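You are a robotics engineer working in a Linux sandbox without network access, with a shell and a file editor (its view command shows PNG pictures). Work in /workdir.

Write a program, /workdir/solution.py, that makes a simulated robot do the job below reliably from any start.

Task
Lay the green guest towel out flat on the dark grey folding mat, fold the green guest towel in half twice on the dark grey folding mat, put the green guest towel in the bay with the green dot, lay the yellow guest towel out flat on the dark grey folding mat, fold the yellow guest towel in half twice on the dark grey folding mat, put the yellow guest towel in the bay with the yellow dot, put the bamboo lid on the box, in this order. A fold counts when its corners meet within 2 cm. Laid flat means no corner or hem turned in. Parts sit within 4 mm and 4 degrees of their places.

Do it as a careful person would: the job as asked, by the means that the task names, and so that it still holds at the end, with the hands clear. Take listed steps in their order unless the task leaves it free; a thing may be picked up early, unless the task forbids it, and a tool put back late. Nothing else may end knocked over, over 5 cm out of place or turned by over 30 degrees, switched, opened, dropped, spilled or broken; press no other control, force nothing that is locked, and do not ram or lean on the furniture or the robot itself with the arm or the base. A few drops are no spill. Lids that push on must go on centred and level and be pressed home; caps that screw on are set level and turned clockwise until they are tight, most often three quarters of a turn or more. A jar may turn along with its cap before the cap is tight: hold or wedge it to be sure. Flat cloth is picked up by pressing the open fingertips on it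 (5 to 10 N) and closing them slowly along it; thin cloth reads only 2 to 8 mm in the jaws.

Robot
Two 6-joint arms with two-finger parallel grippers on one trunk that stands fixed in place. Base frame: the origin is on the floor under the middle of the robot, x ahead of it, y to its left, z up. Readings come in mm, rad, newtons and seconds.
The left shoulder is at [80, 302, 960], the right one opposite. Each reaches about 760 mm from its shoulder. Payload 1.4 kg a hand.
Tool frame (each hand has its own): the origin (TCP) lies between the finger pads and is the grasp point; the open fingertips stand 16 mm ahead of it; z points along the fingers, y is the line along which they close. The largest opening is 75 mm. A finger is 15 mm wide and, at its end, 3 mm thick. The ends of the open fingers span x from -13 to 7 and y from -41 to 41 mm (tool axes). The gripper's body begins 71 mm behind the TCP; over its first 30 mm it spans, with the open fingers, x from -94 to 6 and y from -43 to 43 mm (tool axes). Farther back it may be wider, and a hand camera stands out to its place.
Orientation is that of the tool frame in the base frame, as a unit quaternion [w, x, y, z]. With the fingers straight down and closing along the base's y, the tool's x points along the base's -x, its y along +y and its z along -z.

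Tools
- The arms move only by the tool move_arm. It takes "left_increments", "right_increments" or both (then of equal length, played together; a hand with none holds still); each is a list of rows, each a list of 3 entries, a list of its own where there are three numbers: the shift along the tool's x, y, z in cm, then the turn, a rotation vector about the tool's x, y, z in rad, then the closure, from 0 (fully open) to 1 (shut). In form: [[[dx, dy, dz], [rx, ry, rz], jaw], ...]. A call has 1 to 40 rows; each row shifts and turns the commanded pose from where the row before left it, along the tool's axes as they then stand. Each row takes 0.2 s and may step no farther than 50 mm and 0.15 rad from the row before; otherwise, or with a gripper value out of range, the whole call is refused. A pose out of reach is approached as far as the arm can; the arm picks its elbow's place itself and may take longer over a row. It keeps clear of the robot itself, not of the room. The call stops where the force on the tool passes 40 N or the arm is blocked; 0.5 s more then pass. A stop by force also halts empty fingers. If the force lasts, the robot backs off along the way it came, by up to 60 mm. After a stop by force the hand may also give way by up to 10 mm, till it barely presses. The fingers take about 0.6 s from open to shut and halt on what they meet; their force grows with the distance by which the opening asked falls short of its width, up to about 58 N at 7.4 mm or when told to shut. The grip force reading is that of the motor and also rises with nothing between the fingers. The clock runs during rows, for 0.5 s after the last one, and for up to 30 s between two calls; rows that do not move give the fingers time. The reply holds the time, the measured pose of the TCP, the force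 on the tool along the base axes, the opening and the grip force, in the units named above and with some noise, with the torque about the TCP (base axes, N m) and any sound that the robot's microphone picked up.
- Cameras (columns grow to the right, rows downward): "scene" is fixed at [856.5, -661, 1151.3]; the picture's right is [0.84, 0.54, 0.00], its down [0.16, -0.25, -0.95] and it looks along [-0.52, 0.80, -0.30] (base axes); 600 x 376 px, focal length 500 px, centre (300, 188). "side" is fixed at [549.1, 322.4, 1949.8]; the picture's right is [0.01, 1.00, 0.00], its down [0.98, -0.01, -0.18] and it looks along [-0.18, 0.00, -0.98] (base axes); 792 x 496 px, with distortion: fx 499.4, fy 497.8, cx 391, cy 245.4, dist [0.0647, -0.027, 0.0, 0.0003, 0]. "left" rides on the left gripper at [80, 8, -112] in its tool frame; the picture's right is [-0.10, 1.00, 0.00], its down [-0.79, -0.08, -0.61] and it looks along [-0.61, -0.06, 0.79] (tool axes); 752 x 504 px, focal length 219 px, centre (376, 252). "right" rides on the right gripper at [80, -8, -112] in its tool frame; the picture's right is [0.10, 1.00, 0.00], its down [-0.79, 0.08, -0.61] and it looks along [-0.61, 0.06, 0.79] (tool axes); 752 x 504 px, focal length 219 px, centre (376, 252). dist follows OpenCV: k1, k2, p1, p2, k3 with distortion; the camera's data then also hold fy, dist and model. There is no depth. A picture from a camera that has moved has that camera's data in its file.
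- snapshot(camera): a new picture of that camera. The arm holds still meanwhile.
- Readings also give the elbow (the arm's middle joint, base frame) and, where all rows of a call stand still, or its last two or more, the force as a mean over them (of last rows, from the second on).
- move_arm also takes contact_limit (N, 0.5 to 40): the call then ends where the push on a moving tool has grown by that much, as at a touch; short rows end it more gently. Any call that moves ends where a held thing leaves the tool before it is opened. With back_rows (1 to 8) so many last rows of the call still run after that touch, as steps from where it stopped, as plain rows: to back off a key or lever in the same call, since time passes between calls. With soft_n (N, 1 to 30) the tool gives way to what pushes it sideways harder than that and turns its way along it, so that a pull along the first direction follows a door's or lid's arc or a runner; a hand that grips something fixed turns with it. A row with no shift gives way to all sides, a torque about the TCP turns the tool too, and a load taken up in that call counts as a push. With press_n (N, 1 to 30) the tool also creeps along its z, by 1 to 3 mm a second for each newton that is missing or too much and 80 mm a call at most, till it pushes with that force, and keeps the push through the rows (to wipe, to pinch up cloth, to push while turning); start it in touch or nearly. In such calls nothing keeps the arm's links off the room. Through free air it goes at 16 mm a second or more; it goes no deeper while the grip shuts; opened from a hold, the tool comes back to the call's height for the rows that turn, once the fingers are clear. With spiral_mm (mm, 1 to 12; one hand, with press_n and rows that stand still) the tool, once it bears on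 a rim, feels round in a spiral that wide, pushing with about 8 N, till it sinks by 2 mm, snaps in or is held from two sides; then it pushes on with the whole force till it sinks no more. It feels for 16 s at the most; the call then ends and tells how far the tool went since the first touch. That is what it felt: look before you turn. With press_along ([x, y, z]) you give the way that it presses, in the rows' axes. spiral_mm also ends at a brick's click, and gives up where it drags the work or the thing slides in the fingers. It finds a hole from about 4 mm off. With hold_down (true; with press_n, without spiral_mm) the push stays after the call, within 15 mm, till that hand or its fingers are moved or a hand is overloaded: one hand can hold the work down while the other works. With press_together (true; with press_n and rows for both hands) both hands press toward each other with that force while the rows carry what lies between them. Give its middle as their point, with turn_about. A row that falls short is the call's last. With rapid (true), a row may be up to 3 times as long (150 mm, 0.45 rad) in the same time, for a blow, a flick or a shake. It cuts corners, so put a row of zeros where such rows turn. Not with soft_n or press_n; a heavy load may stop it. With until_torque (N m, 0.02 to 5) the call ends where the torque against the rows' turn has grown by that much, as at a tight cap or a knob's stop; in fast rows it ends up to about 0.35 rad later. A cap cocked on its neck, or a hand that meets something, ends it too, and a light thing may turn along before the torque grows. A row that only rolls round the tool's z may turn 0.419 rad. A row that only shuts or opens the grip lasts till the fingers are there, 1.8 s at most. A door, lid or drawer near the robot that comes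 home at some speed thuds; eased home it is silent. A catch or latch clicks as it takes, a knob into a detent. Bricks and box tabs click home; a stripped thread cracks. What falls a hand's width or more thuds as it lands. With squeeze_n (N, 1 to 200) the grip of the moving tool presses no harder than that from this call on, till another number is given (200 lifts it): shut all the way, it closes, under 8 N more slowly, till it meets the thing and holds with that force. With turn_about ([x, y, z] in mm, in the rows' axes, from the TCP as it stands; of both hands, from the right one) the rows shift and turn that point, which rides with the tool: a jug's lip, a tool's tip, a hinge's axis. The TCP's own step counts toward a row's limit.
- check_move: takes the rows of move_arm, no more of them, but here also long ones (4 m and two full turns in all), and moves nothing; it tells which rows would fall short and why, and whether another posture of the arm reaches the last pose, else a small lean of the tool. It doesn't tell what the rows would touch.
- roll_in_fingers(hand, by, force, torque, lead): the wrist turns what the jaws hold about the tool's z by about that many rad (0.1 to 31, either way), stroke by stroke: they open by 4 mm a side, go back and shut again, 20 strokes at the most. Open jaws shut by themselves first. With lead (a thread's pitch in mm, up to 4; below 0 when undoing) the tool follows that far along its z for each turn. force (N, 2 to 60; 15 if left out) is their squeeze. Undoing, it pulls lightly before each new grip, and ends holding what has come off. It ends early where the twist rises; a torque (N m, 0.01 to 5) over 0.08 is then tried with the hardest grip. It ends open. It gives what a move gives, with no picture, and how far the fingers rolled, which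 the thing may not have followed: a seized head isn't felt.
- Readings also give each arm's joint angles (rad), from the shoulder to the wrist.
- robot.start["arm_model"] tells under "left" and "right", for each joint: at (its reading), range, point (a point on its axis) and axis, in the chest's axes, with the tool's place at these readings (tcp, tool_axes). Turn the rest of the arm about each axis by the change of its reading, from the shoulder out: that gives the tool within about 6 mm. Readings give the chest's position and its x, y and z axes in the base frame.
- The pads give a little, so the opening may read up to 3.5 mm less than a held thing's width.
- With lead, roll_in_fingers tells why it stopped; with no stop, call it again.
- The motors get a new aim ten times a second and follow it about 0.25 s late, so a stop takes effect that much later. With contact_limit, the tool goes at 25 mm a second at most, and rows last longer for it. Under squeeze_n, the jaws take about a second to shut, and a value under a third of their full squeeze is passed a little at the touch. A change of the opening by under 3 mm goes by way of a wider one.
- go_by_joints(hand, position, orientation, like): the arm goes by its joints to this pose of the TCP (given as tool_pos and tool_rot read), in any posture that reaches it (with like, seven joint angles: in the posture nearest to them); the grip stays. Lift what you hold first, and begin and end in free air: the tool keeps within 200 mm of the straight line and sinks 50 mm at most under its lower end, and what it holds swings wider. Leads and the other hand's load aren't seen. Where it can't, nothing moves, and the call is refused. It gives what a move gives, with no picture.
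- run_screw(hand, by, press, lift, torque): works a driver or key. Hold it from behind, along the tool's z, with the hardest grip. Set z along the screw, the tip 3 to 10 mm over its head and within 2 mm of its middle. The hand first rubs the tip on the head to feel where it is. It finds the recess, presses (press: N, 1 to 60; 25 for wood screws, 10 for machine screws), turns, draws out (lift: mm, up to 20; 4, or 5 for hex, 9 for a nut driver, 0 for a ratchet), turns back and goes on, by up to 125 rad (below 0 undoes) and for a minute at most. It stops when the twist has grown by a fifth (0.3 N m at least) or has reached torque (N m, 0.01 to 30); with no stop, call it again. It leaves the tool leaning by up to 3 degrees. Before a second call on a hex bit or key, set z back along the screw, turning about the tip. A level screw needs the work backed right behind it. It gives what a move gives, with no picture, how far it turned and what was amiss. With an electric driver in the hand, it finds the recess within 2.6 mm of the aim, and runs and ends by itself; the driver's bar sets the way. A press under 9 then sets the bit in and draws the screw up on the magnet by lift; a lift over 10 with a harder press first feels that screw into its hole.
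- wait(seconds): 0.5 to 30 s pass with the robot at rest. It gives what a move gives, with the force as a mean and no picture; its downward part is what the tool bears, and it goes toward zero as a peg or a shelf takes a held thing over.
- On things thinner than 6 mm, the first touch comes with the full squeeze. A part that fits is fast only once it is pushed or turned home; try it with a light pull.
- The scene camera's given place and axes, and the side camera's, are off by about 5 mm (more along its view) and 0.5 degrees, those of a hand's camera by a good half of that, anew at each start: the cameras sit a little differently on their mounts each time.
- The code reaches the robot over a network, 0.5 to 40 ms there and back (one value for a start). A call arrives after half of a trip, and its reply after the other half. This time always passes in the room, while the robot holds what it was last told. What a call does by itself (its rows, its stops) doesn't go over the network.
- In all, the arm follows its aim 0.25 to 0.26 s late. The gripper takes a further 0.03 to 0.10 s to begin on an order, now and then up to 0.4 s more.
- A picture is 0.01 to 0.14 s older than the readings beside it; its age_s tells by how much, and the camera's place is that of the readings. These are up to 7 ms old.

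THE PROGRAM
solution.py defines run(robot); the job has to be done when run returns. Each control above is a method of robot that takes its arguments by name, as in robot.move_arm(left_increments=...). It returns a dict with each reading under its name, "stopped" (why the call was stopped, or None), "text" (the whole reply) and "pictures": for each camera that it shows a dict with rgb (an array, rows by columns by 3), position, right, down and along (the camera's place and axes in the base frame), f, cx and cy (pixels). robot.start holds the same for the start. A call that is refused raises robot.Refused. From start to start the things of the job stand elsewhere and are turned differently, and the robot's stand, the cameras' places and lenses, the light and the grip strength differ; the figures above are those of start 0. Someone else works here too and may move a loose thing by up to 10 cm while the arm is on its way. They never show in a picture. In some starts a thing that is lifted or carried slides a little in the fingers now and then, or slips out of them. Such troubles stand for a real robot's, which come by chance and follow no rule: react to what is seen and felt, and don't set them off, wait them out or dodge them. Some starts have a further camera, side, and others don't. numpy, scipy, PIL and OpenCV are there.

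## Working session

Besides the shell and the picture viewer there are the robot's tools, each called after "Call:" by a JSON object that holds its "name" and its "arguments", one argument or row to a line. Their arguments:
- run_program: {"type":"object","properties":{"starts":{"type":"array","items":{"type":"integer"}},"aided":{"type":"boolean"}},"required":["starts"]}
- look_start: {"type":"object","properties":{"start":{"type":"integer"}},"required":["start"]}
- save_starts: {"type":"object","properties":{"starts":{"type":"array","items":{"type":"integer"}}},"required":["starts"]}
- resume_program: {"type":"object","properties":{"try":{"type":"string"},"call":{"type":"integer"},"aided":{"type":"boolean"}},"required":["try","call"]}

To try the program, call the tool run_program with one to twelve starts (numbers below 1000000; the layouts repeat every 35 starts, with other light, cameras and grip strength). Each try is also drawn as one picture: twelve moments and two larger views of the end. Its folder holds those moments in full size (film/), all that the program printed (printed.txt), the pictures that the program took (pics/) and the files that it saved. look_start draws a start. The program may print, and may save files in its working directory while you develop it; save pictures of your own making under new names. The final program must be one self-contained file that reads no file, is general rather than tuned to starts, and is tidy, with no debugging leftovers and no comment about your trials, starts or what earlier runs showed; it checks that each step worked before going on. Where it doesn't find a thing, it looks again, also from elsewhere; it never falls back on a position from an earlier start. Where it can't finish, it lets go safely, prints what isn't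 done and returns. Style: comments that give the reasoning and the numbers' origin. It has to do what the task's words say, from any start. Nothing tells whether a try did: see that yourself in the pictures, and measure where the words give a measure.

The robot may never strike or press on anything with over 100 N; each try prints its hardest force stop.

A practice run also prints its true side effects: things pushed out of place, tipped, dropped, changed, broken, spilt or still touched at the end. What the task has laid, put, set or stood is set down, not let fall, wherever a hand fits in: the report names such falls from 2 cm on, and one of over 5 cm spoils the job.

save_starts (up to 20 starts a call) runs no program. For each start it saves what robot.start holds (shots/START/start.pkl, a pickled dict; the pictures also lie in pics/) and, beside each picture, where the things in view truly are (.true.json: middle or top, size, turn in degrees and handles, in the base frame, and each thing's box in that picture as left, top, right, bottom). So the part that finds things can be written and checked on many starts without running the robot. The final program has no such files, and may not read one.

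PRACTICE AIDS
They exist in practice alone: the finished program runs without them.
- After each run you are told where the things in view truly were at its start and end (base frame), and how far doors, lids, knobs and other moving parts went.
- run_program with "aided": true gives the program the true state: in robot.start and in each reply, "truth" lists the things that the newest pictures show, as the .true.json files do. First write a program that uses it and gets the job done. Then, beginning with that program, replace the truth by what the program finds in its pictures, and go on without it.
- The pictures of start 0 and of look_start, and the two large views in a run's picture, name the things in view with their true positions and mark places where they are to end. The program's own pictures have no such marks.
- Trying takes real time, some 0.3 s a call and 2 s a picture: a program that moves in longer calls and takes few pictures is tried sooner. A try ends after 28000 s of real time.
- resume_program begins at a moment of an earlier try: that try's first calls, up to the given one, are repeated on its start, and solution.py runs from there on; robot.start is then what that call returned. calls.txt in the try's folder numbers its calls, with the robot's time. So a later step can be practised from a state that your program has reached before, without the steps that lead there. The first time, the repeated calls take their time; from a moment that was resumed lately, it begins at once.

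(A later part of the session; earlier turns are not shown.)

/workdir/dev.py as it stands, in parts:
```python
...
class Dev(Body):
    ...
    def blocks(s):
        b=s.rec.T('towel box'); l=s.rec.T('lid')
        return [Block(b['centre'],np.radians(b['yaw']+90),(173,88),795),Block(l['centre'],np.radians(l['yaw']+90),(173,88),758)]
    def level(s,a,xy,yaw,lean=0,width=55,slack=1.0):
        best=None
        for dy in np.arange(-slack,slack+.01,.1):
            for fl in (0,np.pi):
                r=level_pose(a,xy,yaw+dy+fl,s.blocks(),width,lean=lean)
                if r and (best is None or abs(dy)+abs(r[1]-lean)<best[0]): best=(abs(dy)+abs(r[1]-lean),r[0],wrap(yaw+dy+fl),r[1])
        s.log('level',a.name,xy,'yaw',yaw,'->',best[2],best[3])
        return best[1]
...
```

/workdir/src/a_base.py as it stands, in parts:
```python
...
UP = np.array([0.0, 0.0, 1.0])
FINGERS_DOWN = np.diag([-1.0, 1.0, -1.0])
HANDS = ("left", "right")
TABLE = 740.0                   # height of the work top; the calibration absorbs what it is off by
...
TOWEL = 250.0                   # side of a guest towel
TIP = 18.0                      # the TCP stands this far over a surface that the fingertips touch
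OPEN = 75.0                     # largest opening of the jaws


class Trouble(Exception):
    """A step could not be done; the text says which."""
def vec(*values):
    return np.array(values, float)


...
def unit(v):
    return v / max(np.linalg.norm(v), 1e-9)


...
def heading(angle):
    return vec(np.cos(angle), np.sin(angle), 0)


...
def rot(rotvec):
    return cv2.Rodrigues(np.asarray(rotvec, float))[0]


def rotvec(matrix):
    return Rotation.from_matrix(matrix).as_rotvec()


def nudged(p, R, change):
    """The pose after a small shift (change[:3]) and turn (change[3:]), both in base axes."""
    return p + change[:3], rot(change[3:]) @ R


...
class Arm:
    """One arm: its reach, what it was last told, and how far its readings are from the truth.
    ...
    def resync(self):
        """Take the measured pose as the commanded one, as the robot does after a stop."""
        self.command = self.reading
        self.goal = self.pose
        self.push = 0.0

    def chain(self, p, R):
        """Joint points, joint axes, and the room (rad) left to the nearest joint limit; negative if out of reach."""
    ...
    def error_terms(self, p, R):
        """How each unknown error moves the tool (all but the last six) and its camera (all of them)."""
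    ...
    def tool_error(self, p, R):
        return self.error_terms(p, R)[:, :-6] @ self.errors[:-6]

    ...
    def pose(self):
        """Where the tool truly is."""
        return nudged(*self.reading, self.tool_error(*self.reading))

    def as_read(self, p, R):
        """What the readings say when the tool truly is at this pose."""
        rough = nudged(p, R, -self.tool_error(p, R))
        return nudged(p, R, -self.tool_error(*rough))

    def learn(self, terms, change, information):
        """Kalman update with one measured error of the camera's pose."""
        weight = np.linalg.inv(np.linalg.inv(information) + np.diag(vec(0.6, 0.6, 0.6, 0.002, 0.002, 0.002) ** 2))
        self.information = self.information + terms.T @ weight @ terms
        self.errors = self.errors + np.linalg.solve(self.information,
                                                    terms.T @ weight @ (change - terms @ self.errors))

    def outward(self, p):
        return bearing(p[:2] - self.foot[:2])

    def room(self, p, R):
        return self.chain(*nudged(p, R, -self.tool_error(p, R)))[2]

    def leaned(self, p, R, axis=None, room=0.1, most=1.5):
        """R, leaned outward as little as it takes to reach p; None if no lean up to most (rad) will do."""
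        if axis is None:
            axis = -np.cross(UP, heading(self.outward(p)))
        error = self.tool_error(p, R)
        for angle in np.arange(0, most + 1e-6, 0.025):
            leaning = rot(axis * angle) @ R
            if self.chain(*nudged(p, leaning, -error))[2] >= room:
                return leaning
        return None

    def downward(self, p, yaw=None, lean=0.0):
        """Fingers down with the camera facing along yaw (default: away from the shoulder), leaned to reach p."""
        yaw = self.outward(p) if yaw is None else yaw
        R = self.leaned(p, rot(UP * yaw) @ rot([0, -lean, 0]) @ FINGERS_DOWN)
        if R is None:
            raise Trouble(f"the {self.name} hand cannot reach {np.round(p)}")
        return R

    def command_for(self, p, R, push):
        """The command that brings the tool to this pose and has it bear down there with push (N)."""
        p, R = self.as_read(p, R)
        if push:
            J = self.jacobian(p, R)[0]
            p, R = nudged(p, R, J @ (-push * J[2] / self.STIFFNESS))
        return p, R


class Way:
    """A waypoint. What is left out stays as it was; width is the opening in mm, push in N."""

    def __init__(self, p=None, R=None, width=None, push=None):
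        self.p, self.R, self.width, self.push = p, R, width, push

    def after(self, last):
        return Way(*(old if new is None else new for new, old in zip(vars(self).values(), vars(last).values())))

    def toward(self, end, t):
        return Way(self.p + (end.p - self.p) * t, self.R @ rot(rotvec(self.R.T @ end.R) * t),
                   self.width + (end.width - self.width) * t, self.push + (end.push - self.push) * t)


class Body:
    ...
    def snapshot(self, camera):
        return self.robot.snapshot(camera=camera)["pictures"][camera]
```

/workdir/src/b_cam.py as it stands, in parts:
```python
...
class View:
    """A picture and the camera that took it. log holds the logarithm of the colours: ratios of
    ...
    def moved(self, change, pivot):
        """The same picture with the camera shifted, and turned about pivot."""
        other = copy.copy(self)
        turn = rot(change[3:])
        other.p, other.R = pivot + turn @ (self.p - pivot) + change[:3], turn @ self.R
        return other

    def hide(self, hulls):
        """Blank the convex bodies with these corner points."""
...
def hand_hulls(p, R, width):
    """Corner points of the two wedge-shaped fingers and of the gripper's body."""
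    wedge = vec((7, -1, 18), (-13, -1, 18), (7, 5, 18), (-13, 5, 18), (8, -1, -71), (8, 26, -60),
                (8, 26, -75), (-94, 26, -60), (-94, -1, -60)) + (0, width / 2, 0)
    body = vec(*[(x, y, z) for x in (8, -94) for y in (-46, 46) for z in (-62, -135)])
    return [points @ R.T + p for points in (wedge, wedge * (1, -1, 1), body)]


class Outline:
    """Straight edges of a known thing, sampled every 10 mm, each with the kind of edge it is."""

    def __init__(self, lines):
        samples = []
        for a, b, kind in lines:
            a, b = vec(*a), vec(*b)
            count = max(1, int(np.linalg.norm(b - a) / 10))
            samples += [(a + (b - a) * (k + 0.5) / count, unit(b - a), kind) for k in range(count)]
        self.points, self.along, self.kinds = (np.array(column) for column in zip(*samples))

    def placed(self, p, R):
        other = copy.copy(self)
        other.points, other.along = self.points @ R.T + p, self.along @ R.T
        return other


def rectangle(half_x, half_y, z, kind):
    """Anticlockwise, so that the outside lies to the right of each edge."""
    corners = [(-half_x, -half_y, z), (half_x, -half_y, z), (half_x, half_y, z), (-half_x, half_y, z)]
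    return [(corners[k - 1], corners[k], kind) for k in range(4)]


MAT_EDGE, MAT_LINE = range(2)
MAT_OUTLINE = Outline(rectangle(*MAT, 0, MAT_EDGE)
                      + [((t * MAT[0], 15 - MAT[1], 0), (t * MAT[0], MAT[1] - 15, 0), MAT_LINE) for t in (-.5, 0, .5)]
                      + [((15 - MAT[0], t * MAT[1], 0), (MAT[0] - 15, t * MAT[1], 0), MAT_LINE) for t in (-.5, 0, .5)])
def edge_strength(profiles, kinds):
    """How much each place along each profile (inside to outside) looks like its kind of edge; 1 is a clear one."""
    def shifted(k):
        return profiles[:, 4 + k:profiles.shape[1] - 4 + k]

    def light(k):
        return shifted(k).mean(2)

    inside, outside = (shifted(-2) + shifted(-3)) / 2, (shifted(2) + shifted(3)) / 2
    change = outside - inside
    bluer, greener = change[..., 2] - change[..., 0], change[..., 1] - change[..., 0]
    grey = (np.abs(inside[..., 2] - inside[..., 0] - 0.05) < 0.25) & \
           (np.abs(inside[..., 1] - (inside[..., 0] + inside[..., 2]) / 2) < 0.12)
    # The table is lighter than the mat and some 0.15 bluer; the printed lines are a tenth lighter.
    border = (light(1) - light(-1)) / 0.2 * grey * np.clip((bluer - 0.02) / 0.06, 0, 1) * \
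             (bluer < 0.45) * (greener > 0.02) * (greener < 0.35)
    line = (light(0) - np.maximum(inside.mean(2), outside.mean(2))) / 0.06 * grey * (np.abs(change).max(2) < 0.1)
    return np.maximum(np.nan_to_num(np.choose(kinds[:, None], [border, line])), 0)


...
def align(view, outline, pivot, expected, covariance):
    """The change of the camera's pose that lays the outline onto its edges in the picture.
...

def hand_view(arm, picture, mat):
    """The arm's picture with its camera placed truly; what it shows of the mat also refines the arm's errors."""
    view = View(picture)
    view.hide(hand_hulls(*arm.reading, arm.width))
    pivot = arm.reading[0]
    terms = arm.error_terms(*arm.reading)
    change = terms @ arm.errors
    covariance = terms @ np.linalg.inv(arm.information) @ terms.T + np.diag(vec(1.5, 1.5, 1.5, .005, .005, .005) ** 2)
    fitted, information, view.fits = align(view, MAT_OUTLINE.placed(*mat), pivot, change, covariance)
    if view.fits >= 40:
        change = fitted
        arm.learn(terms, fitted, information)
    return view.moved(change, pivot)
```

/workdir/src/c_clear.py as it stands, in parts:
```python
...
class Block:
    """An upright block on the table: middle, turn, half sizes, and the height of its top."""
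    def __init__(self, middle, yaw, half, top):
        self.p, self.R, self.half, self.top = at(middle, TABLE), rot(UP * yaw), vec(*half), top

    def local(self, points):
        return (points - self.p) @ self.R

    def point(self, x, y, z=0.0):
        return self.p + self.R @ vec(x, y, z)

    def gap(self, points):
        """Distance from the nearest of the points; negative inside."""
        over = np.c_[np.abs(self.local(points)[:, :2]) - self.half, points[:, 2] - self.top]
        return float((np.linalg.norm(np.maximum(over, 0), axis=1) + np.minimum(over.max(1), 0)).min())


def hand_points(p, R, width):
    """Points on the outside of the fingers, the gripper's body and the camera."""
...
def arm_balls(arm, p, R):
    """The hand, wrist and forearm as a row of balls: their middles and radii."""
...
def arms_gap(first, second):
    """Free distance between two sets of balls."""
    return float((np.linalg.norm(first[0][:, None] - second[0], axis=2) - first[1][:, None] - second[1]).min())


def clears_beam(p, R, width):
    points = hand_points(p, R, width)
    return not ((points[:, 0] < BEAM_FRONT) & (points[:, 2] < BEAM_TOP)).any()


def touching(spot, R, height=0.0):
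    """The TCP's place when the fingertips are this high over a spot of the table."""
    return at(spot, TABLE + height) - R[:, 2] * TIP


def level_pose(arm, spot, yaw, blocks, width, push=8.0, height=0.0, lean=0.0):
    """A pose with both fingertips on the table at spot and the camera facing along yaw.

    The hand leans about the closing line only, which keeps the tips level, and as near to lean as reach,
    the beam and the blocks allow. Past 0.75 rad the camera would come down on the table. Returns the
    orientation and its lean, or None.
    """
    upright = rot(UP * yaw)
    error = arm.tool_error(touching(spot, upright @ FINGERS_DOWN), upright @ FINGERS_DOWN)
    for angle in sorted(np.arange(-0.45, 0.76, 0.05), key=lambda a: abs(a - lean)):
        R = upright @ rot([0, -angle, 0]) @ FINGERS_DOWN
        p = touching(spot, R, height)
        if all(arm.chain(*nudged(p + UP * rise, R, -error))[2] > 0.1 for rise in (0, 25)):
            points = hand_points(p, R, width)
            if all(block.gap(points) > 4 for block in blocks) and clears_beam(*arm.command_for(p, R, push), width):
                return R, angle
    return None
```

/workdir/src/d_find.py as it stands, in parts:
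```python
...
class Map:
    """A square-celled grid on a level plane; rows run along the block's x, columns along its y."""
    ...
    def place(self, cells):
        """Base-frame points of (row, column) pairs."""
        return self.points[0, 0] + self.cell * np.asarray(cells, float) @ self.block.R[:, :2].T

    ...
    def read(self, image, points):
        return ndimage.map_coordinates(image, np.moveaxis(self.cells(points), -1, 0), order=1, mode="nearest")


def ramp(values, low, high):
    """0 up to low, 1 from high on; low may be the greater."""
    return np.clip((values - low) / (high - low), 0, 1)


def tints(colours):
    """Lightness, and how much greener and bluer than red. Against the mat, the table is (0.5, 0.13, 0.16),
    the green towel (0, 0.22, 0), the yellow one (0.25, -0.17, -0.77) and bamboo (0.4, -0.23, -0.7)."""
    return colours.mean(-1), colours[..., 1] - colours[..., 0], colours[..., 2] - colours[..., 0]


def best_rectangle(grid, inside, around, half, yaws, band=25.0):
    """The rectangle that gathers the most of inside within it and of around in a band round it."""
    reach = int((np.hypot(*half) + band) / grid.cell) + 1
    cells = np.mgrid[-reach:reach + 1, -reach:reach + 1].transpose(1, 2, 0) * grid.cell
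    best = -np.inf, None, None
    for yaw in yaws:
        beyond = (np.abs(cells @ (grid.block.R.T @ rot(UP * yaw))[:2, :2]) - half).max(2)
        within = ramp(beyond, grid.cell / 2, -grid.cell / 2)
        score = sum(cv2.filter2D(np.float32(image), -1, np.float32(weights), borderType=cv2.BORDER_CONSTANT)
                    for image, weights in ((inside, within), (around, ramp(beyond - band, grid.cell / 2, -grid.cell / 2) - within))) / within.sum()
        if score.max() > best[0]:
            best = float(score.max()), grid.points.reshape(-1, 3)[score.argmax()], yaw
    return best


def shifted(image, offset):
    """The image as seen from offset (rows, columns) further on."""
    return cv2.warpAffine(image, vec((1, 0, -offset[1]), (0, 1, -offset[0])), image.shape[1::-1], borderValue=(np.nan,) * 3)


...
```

View /workdir/view/a.png

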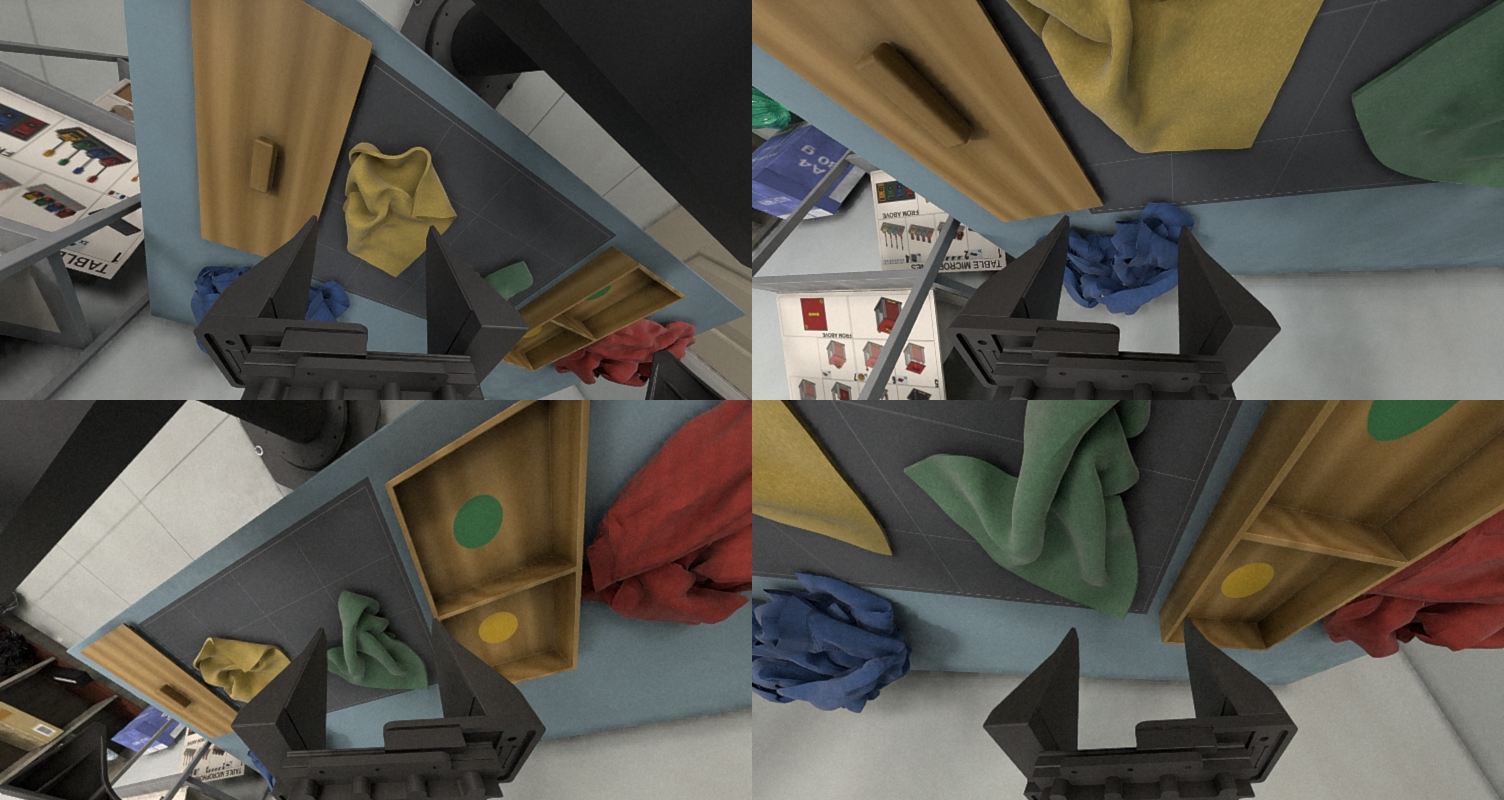

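```bash
cd /workdir; python - <<'EOF'
s=open('src/a_base.py').read()
s=s[:s.index('class Way:')]
s=s.replace('''        self.goal = self.pose
        self.push = 0.0
''','''        self.goal = self.pose
        self.push = 0.0
        self.trim = np.zeros(6)         # added to the commands to make up for the joints' friction
''')
s=s.replace('''        p, R = self.as_read(p, R)
        if push:''','''        p, R = nudged(*self.as_read(p, R), self.trim)
        if push:''')
s=s.replace('''    def room(self, p, R):
        return self.chain(*nudged(p, R, -self.tool_error(p, R)))[2]

''','')
s=s.replace('''    def leaned(self, p, R, axis=None, room=0.1, most=1.5):
        """R, leaned outward as little as it takes to reach p; None if no lean up to most (rad) will do."""
        if axis is None:
            axis = -np.cross(UP, heading(self.outward(p)))
        error = self.tool_error(p, R)
        for angle in np.arange(0, most + 1e-6, 0.025):
            leaning = rot(axis * angle) @ R
            if self.chain(*nudged(p, leaning, -error))[2] >= room:
                return leaning
        return None
''','''    def leaned(self, p, R, room=0.1, most=1.4):
        """R, leaned outward as little as it takes to reach p."""
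        axis = np.cross(heading(self.outward(p)), UP)
        error = self.tool_error(p, R)
        for angle in np.arange(0, most + 1e-6, 0.025):
            leaning = rot(axis * angle) @ R
            if self.chain(*nudged(p, leaning, -error))[2] >= room:
                return leaning
        raise Trouble(f"the {self.name} hand cannot reach {np.round(p)}")
''')
s=s.replace('''        yaw = self.outward(p) if yaw is None else yaw
        R = self.leaned(p, rot(UP * yaw) @ rot([0, -lean, 0]) @ FINGERS_DOWN)
        if R is None:
            raise Trouble(f"the {self.name} hand cannot reach {np.round(p)}")
        return R
''','''        return self.leaned(p, facing(self.outward(p) if yaw is None else yaw, lean))
''')
s=s.replace('''def nudged(p, R, change):''','''def facing(yaw, lean=0.0):
    """Fingers down and the camera looking along yaw; with lean the fingers point that way as well."""
    return rot(UP * yaw) @ rot([0, -lean, 0]) @ FINGERS_DOWN


def nudged(p, R, change):''')
s=s.replace('''        """Fingers down with the camera facing along yaw (default: away from the shoulder), leaned to reach p."""''','''        """facing(yaw, lean), by default away from the shoulder, and leaned further if p is out of reach."""''')
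s=s.rstrip()+'\n'
open('src/a_base.py','w').write(s)

s=open('src/c_clear.py').read()
s=s[:s.index('def level_pose')]
s+='''def can_stand(arm, p, R, blocks, width, push=0.0):
    """Whether the hand reaches this pose and the one 25 mm over it, clear of the beam and the blocks."""
    error = arm.tool_error(p, R)
    return (all(arm.chain(*nudged(p + UP * rise, R, -error))[2] > 0.1 for rise in (0, 25))
            and all(block.gap(hand_points(p, R, width)) > 4 for block in blocks)
            and clears_beam(*arm.command_for(p, R, push), width))


def level_lean(arm, spot, yaw, blocks, width, lean=0.0, height=0.0):
    """The lean, as near to the given one as can be, with which both fingertips stand on a spot; else None.

    The hand leans about its closing line only, which keeps the tips level. Past 0.75 rad the camera would
    come down on the table.
    """
    leans = sorted(np.arange(-0.45, 0.76, 0.075), key=lambda angle: abs(angle - lean))
    for angle in leans:
        R = facing(yaw, angle)
        p = touching(spot, R, height)
        if arm.chain(p, R)[2] > 0 and can_stand(arm, p, R, blocks, width, PINCH_PUSH):
            return angle
    return None


# ---------------------------------------------------------------------------------------------
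# Moving
# ---------------------------------------------------------------------------------------------

class Way:
    """A waypoint. What is left out stays as it was; width is the opening in mm, push in N."""

    def __init__(self, p=None, R=None, width=None, push=None):
        self.p, self.R, self.width, self.push = p, R, width, push

    def after(self, last):
        return Way(*(old if new is None else new for new, old in zip(vars(self).values(), vars(last).values())))

    def toward(self, end, t):
        return Way(self.p + (end.p - self.p) * t, self.R @ rot(rotvec(self.R.T @ end.R) * t),
                   self.width + (end.width - self.width) * t, self.push + (end.push - self.push) * t)


class Body:
    """Moves both arms along waypoints given as true poses, and takes their pictures."""

    def __init__(self, robot):
        self.robot = robot
        self.reply = robot.start
        self.left, self.right = self.arms = [Arm(name, robot.start) for name in HANDS]

    def other(self, arm):
        return self.right if arm is self.left else self.left

    def plan(self, ways, step=45.0, rows=1):
        """One pose per row for each arm; each leg takes at least so many rows (0.2 s each) of at most step mm."""
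        ways = {arm: way if isinstance(way, list) else [way] for arm, way in ways.items()}
        paths = {arm: [Way(*arm.goal, OPEN * (1 - arm.jaw), arm.push)] for arm in ways}
        for leg in range(max(map(len, ways.values()))):
            ends = {arm: (way[leg] if leg < len(way) else Way()).after(paths[arm][-1]) for arm, way in ways.items()}
            count = int(np.ceil(max(max(rows, np.linalg.norm(end.p - paths[arm][-1].p) / step,
                                        np.linalg.norm(rotvec(paths[arm][-1].R.T @ end.R)) / 0.135)
                                    for arm, end in ends.items())))
            for arm, end in ends.items():
                paths[arm] += [paths[arm][-1].toward(end, (k + 1) / count) for k in range(count)]
        for arm, path in paths.items():
            for way in path[1:]:
                way.R = arm.leaned(way.p, way.R, room=0.05)
        gaps = [arms_gap(*(arm_balls(arm, paths[arm][k].p, paths[arm][k].R) if arm in paths else arm_balls(arm, *arm.goal)
                           for arm in self.arms)) for k in range(len(next(iter(paths.values()))))]
        if min(gaps[1:]) < min(-8, gaps[0] - 1):        # the balls are some 10 mm too large between them
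            raise Trouble("the arms would meet")
        return paths

    def move(self, ways, step=45.0, rows=1, rest=0, **options):
        """ways: {arm: Way or list of Ways}, played together; rest rows follow for the arms to come to a stand."""
        paths = self.plan(ways, step, rows)
        commands = {}
        for arm, path in paths.items():
            if np.linalg.norm(path[-1].p - path[0].p) > 100:
                arm.trim = np.zeros(6)
            commands[arm] = [Way(*arm.command, path[0].width, 0)]
            commands[arm] += [Way(*arm.command_for(way.p, way.R, way.push), way.width, 0) for way in path[1:]]
        self.play(commands, rest, options)
        for arm, path in paths.items():
            arm.goal, arm.push = (path[-1].p, path[-1].R), path[-1].push

    def settle(self, arms, tolerance=1.5):
        """Friction leaves a hand up to a centimetre off its goal: add what is missing to the command."""
        for _ in range(5):
            misses = {arm: np.r_[arm.goal[0] - arm.pose[0], rotvec(arm.goal[1] @ arm.pose[1].T)] for arm in arms}
            misses = {arm: miss for arm, miss in misses.items()
                      if np.linalg.norm(miss[:3]) > tolerance or np.linalg.norm(miss[3:]) > 0.015 * tolerance}
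            if not misses:
                return
            for arm, miss in misses.items():
                arm.trim = np.clip(arm.trim + miss, *np.outer((-1, 1), (30, 30, 30, 0.1, 0.1, 0.1)))
            self.move({arm: Way() for arm in misses})

    def play(self, commands, rest, options):
        """Send commanded poses as rows, split where they exceed a row's 50 mm or 0.15 rad."""
        rows = {arm: [] for arm in commands}
        for k in range(1, len(next(iter(commands.values())))):
            legs = {arm: path[k - 1:k + 1] for arm, path in commands.items()}
            parts = int(np.ceil(max(max(np.linalg.norm(b.p - a.p) / 49.5, np.linalg.norm(rotvec(a.R.T @ b.R)) / 0.148, 1)
                                    for a, b in legs.values())))
            for arm, (a, b) in legs.items():
                for part in range(parts):
                    here, there = a.toward(b, part / parts), a.toward(b, (part + 1) / parts)
                    rows[arm].append([(here.R.T @ (there.p - here.p) / 10).tolist(), rotvec(here.R.T @ there.R).tolist(),
                                      float(np.clip(1 - there.width / OPEN, 0, 1))])
        for arm in rows:
            rows[arm] += [[[0, 0, 0], [0, 0, 0], rows[arm][-1][2]]] * rest
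        for first in range(0, len(next(iter(rows.values()))), 40):
            self.call("move_arm", **{arm.name + "_increments": r[first:first + 40] for arm, r in rows.items()}, **options)
            for arm in rows:
                arm.jaw = rows[arm][first:first + 40][-1][2]
            why = self.reply["stopped"] or ("as far as the arm can" in self.reply["text"] and "out of reach")
            if why:
                self.call("move_arm", **{arm.name + "_increments": [[[0, 0, 0], [0, 0, 0], arm.jaw]] * 2 for arm in rows})
                for arm in rows:
                    arm.resync()
                raise Trouble(f"a move ended early: {why}")
        for arm, path in commands.items():
            arm.command = path[-1].p, path[-1].R

    def call(self, control, **arguments):
        try:
            self.reply = getattr(self.robot, control)(**arguments)
        except self.robot.Refused as refusal:
            raise Trouble(f"refused: {refusal}") from None
        for arm in self.arms:
            arm.read(self.reply)

    def hand_view(self, arm, picture=None):
        """A picture of the arm's camera, with its own hand and the other arm blanked."""
        view = View(picture or self.robot.snapshot(camera=arm.name)["pictures"][arm.name])
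        other = self.other(arm)
        corners = np.vstack([np.eye(3), -np.eye(3)]) * 1.4
        view.hide(hand_hulls(*arm.reading, arm.width) + hand_hulls(*other.reading, other.width)
                  + [middle + radius * corners for middle, radius in zip(*arm_balls(other, *other.reading))])
        return view
'''
open('src/c_clear.py','w').write(s)

s=open('src/a_base.py').read()
s=s.replace('''OPEN = 75.0                     # largest opening of the jaws
''','''OPEN = 75.0                     # largest opening of the jaws
PINCH_PUSH = 7.5                # N, the middle of the 5 to 10 N that picks up cloth
CASE = (173.0, 88.0)            # half length and half width of the box and of its lid
''')
open('src/a_base.py','w').write(s)

s=open('src/b_cam.py').read()
s=s[:s.index('def hand_view')]
s+='''def placed_view(arm, view, mat):
    """The arm's view with its camera placed truly; what it shows of the mat also refines the arm's errors."""
    pivot = arm.reading[0]
    terms = arm.error_terms(*arm.reading)
    change = terms @ arm.errors
    covariance = terms @ np.linalg.inv(arm.information) @ terms.T + np.diag(vec(1.5, 1.5, 1.5, .005, .005, .005) ** 2)
    fitted, information, view.fits = align(view, MAT_OUTLINE.placed(mat.p, mat.R), pivot, change, covariance)
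    if view.fits >= 40:
        change = fitted
        arm.learn(terms, fitted, information)
    return view.moved(change, pivot)
'''
s=s.replace("MAT_EDGE, MAT_LINE = range(2)","MAT_EDGE, MAT_LINE, BAMBOO_EDGE = range(3)")
s=s.replace('''    return np.maximum(np.nan_to_num(np.choose(kinds[:, None], [border, line])), 0)''','''    rim = (bamboo(shifted(-1)) - bamboo(shifted(1))) * 1.5 * (bamboo(inside) > 0.6) * (bamboo(outside) < 0.4)
    return np.maximum(np.nan_to_num(np.choose(kinds[:, None], [border, line, rim])), 0)''')
s=s.replace('''class Outline:''','''def ramp(values, low, high):
    """0 up to low, 1 from high on; low may be the greater."""
    return np.clip((values - low) / (high - low), 0, 1)


def tints(colours):
    """Lightness, and how much greener and bluer than red. Against the mat, the table is (0.5, 0.13, 0.16),
    the green towel (0, 0.22, 0), the yellow one (0.25, -0.17, -0.77) and bamboo (0.4, -0.23, -0.7)."""
    return colours.mean(-1), colours[..., 1] - colours[..., 0], colours[..., 2] - colours[..., 0]


def bamboo(colours):
    """1 for bamboo (and the yellow towel), 0 for grey, blue, green and red."""
    return ramp(colours[..., 1] - colours[..., 2], 0.03, 0.45) * ramp(tints(colours)[1], 0.2, 0.05)


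def green(colours):
    _, greener, bluer = tints(colours)
    return ramp(np.minimum(greener, greener - bluer), 0.02, 0.21)


class Outline:''')
open('src/b_cam.py','w').write(s)

s=open('src/d_find.py').read()
s=s[:s.index('def ramp')]+s[s.index('def best_rectangle'):]
s+='''

def seen_by_all(grid, views, likeness):
    """The least likeness over the views that show a cell; NaN where none does."""
    return np.fmin.reduce([likeness(cv2.GaussianBlur(grid.colours(view), (3, 3), 0.6)) for view in views])


def find_case(views, area, top, without=None):
    """The rough pose of a bamboo rectangle of the box's size, and its score (1 at best)."""
    grid = Map(Block(area.p, area.yaw, area.half, top), 4.0)
    wood = seen_by_all(grid, views, lambda colours: np.maximum(bamboo(colours), 0.6 * green(colours)))
    inside, around = np.nan_to_num(2 * wood - 1), np.nan_to_num(0.5 - wood)
    if without:
        inside[without.covers(grid.points, 10)] = -1
    score, middle, yaw = best_rectangle(grid, inside, around, CASE, area.yaw + np.radians(np.arange(-90, 90, 3)))
    return Block(middle, yaw, CASE, top), score


def refine_case(views, case, foot, spread=10.0):
    """Fit the outline of the box or the lid to its edges. Returns it with its uncertainty in mm.

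    A side that faces the camera ends at its foot, one that faces away at its top.
    """
    covariance = np.diag(vec(spread, spread, 0.01, 1e-4, 1e-4, spread / 200) ** 2)
    for view in views:
        eye = case.local(view.p)
        lines = []
        for a, b, kind in rectangle(*case.half, 0, BAMBOO_EDGE):
            faces = np.cross(np.subtract(b, a), UP) @ (eye - a) > 0
            lines.append((at(a, (foot if faces else case.top) - TABLE), at(b, (foot if faces else case.top) - TABLE), kind))
        change, information, fits = align(view, Outline(lines).placed(case.p, case.R), case.p, np.zeros(6), covariance)
        if fits >= 12:
            case = Block(case.p - change[:3], case.yaw - change[5], case.half, case.top)
            # Views differ by about a millimetre, however many edges they show.
            blur = np.diag(vec(1, 1, 1, 0.004, 0.004, 0.004) ** 2)
            covariance = np.linalg.inv(np.linalg.inv(covariance) + np.linalg.inv(np.linalg.inv(information) + blur))
    return case, float(np.sqrt(np.linalg.eigvalsh(covariance[:2, :2]).max()))
'''
open('src/d_find.py','w').write(s)
s=open('src/c_clear.py').read()
s=s.replace('''        self.p, self.R, self.half, self.top = at(middle, TABLE), rot(UP * yaw), vec(*half), top
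''','''        self.p, self.yaw, self.R, self.half, self.top = at(middle, TABLE), yaw, rot(UP * yaw), vec(*half), top
''')
s=s.replace('''    def gap(self, points):''','''    def covers(self, points, margin=0.0):
        return (np.abs(self.local(points)[..., :2]) <= self.half + margin).all(-1)

    def corners(self):
        return np.array([self.point(*(self.half * (x, y)), z) for x in (-1, 1) for y in (-1, 1) for z in (0, self.top - TABLE)])

    def gap(self, points):''')
open('src/c_clear.py','w').write(s)
EOF
cat > src/e_cloth.py <<'EOF'


# ---------------------------------------------------------------------------------------------
# The towel's outline
# ---------------------------------------------------------------------------------------------

SPACING = 2.0       # mm between the points of an outline


def line_through(points):
    """A point and the direction of the best line, pointing from the first point to the last, and the scatter."""
    middle = points.mean(0)
    _, spread, axes = np.linalg.svd(points - middle, full_matrices=False)
    return middle, axes[0] * np.sign(axes[0] @ (points[-1] - points[0])), spread[1] / np.sqrt(len(points))


def crossing(first, second):
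    (p, d), (q, e) = first[:2], second[:2]
    return p + d * np.cross(q - p, e)[2] / np.cross(d, e)[2]


class Corner:
    """A point of the outline that juts out: one of the towel's own corners, or just the end of a fold."""

    def __init__(self, shape, index, reach):
        self.index = index
        sides = [line_through(shape.at(index + way * np.arange(3, max(7, min(20, room - 2)))))
                 for way, room in zip((-1, 1), reach)]
        self.angle = float(np.arccos(np.clip(sides[0][1] @ sides[1][1], -1, 1)))
        self.inward = unit(sides[0][1] + sides[1][1])
        self.tip = crossing(*sides) if 0.3 < self.angle < 2.8 else shape.at(index)
        self.blunt = float(np.linalg.norm(shape.at(index + np.arange(-5, 6)) - self.tip, axis=1).min())
        if self.blunt > 8:
            self.tip = shape.at(index)
        self.wavy = max(side[2] for side in sides)
        fan = np.array([self.tip + rot(UP * turn * self.angle) @ self.inward * radius
                        for radius in (14, 20, 26, 32, 38, 44) for turn in (-0.25, -0.12, 0, 0.12, 0.25)])
        self.shading = float(np.std(shape.grid.read(shape.light, fan)))
        self.hidden = bool(shape.grid.read(shape.near_unseen, self.tip[None])[0] > 0.5)
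        self.odds = (np.exp(-((self.angle - 1.53) / 0.45) ** 2 - (self.blunt / 6) ** 2 - (self.wavy / 1.5) ** 2
                            - (self.shading / 0.15) ** 2) * (0.2 if self.hidden else 1))


class Shape:
    """A towel as seen from above: its outline, anticlockwise, and the corners of that."""

    def __init__(self, grid, cover, light):
        self.grid, self.light = grid, light
        self.near_unseen = np.float32(ndimage.binary_dilation(np.isnan(cover), iterations=int(10 / grid.cell)))
        cover = cv2.GaussianBlur(np.nan_to_num(cover), (0, 0), 1.2 / grid.cell)
        labels, count = ndimage.label(ndimage.binary_opening(cover > 0.5, iterations=2))
        sizes = np.bincount(labels.ravel())[1:] * grid.cell ** 2
        if not count or sizes.max() < 5000:
            raise Trouble("the towel is not in sight")
        self.mask = ndimage.binary_fill_holes(ndimage.binary_dilation(labels == sizes.argmax() + 1, iterations=3)
                                              & (cover > 0.5))
        self.area = self.mask.sum() * grid.cell ** 2
        self.middle = at(grid.place(ndimage.center_of_mass(self.mask)), TABLE)
        contours = cv2.findContours(np.uint8(self.mask), cv2.RETR_EXTERNAL, cv2.CHAIN_APPROX_NONE)[0]
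        points = grid.place(max(contours, key=len)[:, 0, ::-1])
        points[:, 2] = TABLE
        points = ndimage.gaussian_filter1d(points, 1.5 / grid.cell, axis=0, mode="wrap")
        if np.cross(points - self.middle, np.roll(points, -1, 0) - self.middle)[:, 2].sum() < 0:
            points = points[::-1]
        way = np.r_[0, np.cumsum(np.linalg.norm(np.roll(points, -1, 0) - points, axis=1))]
        self.outline = np.array([np.interp(np.arange(0, way[-1], SPACING), way[:-1], column, period=way[-1])
                                 for column in points.T]).T
        self.whole = grid.read(self.near_unseen, self.outline).mean() < 0.02
        self.turn = self.turning(8)
        peaks = np.flatnonzero((np.abs(self.turn) > 0.55)
                               & (np.abs(self.turn) == ndimage.maximum_filter1d(np.abs(self.turn), 13, mode="wrap")))
        gaps = (np.roll(peaks, -1) - peaks - 1) % len(self.outline) + 1
        self.corners = [Corner(self, peak, (gaps[k - 1], gaps[k])) for k, peak in enumerate(peaks) if self.turn[peak] > 0]

    def at(self, index):
        return self.outline[index % len(self.outline)]

    def turning(self, reach):
        before = self.outline - np.roll(self.outline, reach, 0)
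        after = np.roll(self.outline, -reach, 0) - self.outline
        return np.arctan2(np.cross(before, after)[:, 2], (before * after).sum(1))

    def hem(self, corner, way):
        """How many points the outline runs on from a corner (way: +1 or -1) without a kink."""
        count = 12
        while count * SPACING < TOWEL and abs(self.turn[(corner.index + way * count) % len(self.turn)]) < 0.5:
            count += 1
        return count


def towel_shape(views, colour, area, blocks):
    """The outline of the towel of that colour within an area of the table. What lies higher seems to shift from
    view to view, so only what all views take for towel counts."""
    grid = Map(Block(area.p, area.yaw, area.half, TABLE + 5), 1.25)
    covers, lights = [], []
    for view in views:
        view = copy.copy(view)
        view.log = view.log.copy()
        view.hide([block.corners() for block in blocks])
        colours = grid.colours(view)
        light, greener, bluer = tints(colours)
        grey = (np.abs(greener - 0.03) < 0.1) & (np.abs(bluer - 0.05) < 0.15) & (light < np.nanmedian(light) + 0.1)
        if grey.sum() > 2000:
            colours = colours - np.median(colours[grey], 0)       # the mat sets the white balance
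        covers.append(green(colours) if colour == "green" else ramp(colours[..., 1] - colours[..., 2], 0.1, 0.6))
        lights.append(colours.mean(2))
    seen = np.maximum(np.isfinite(lights).sum(0), 1)
    return Shape(grid, np.fmin.reduce(covers), np.nansum(lights, 0) / seen)
EOF
```

```text
(no output)
```

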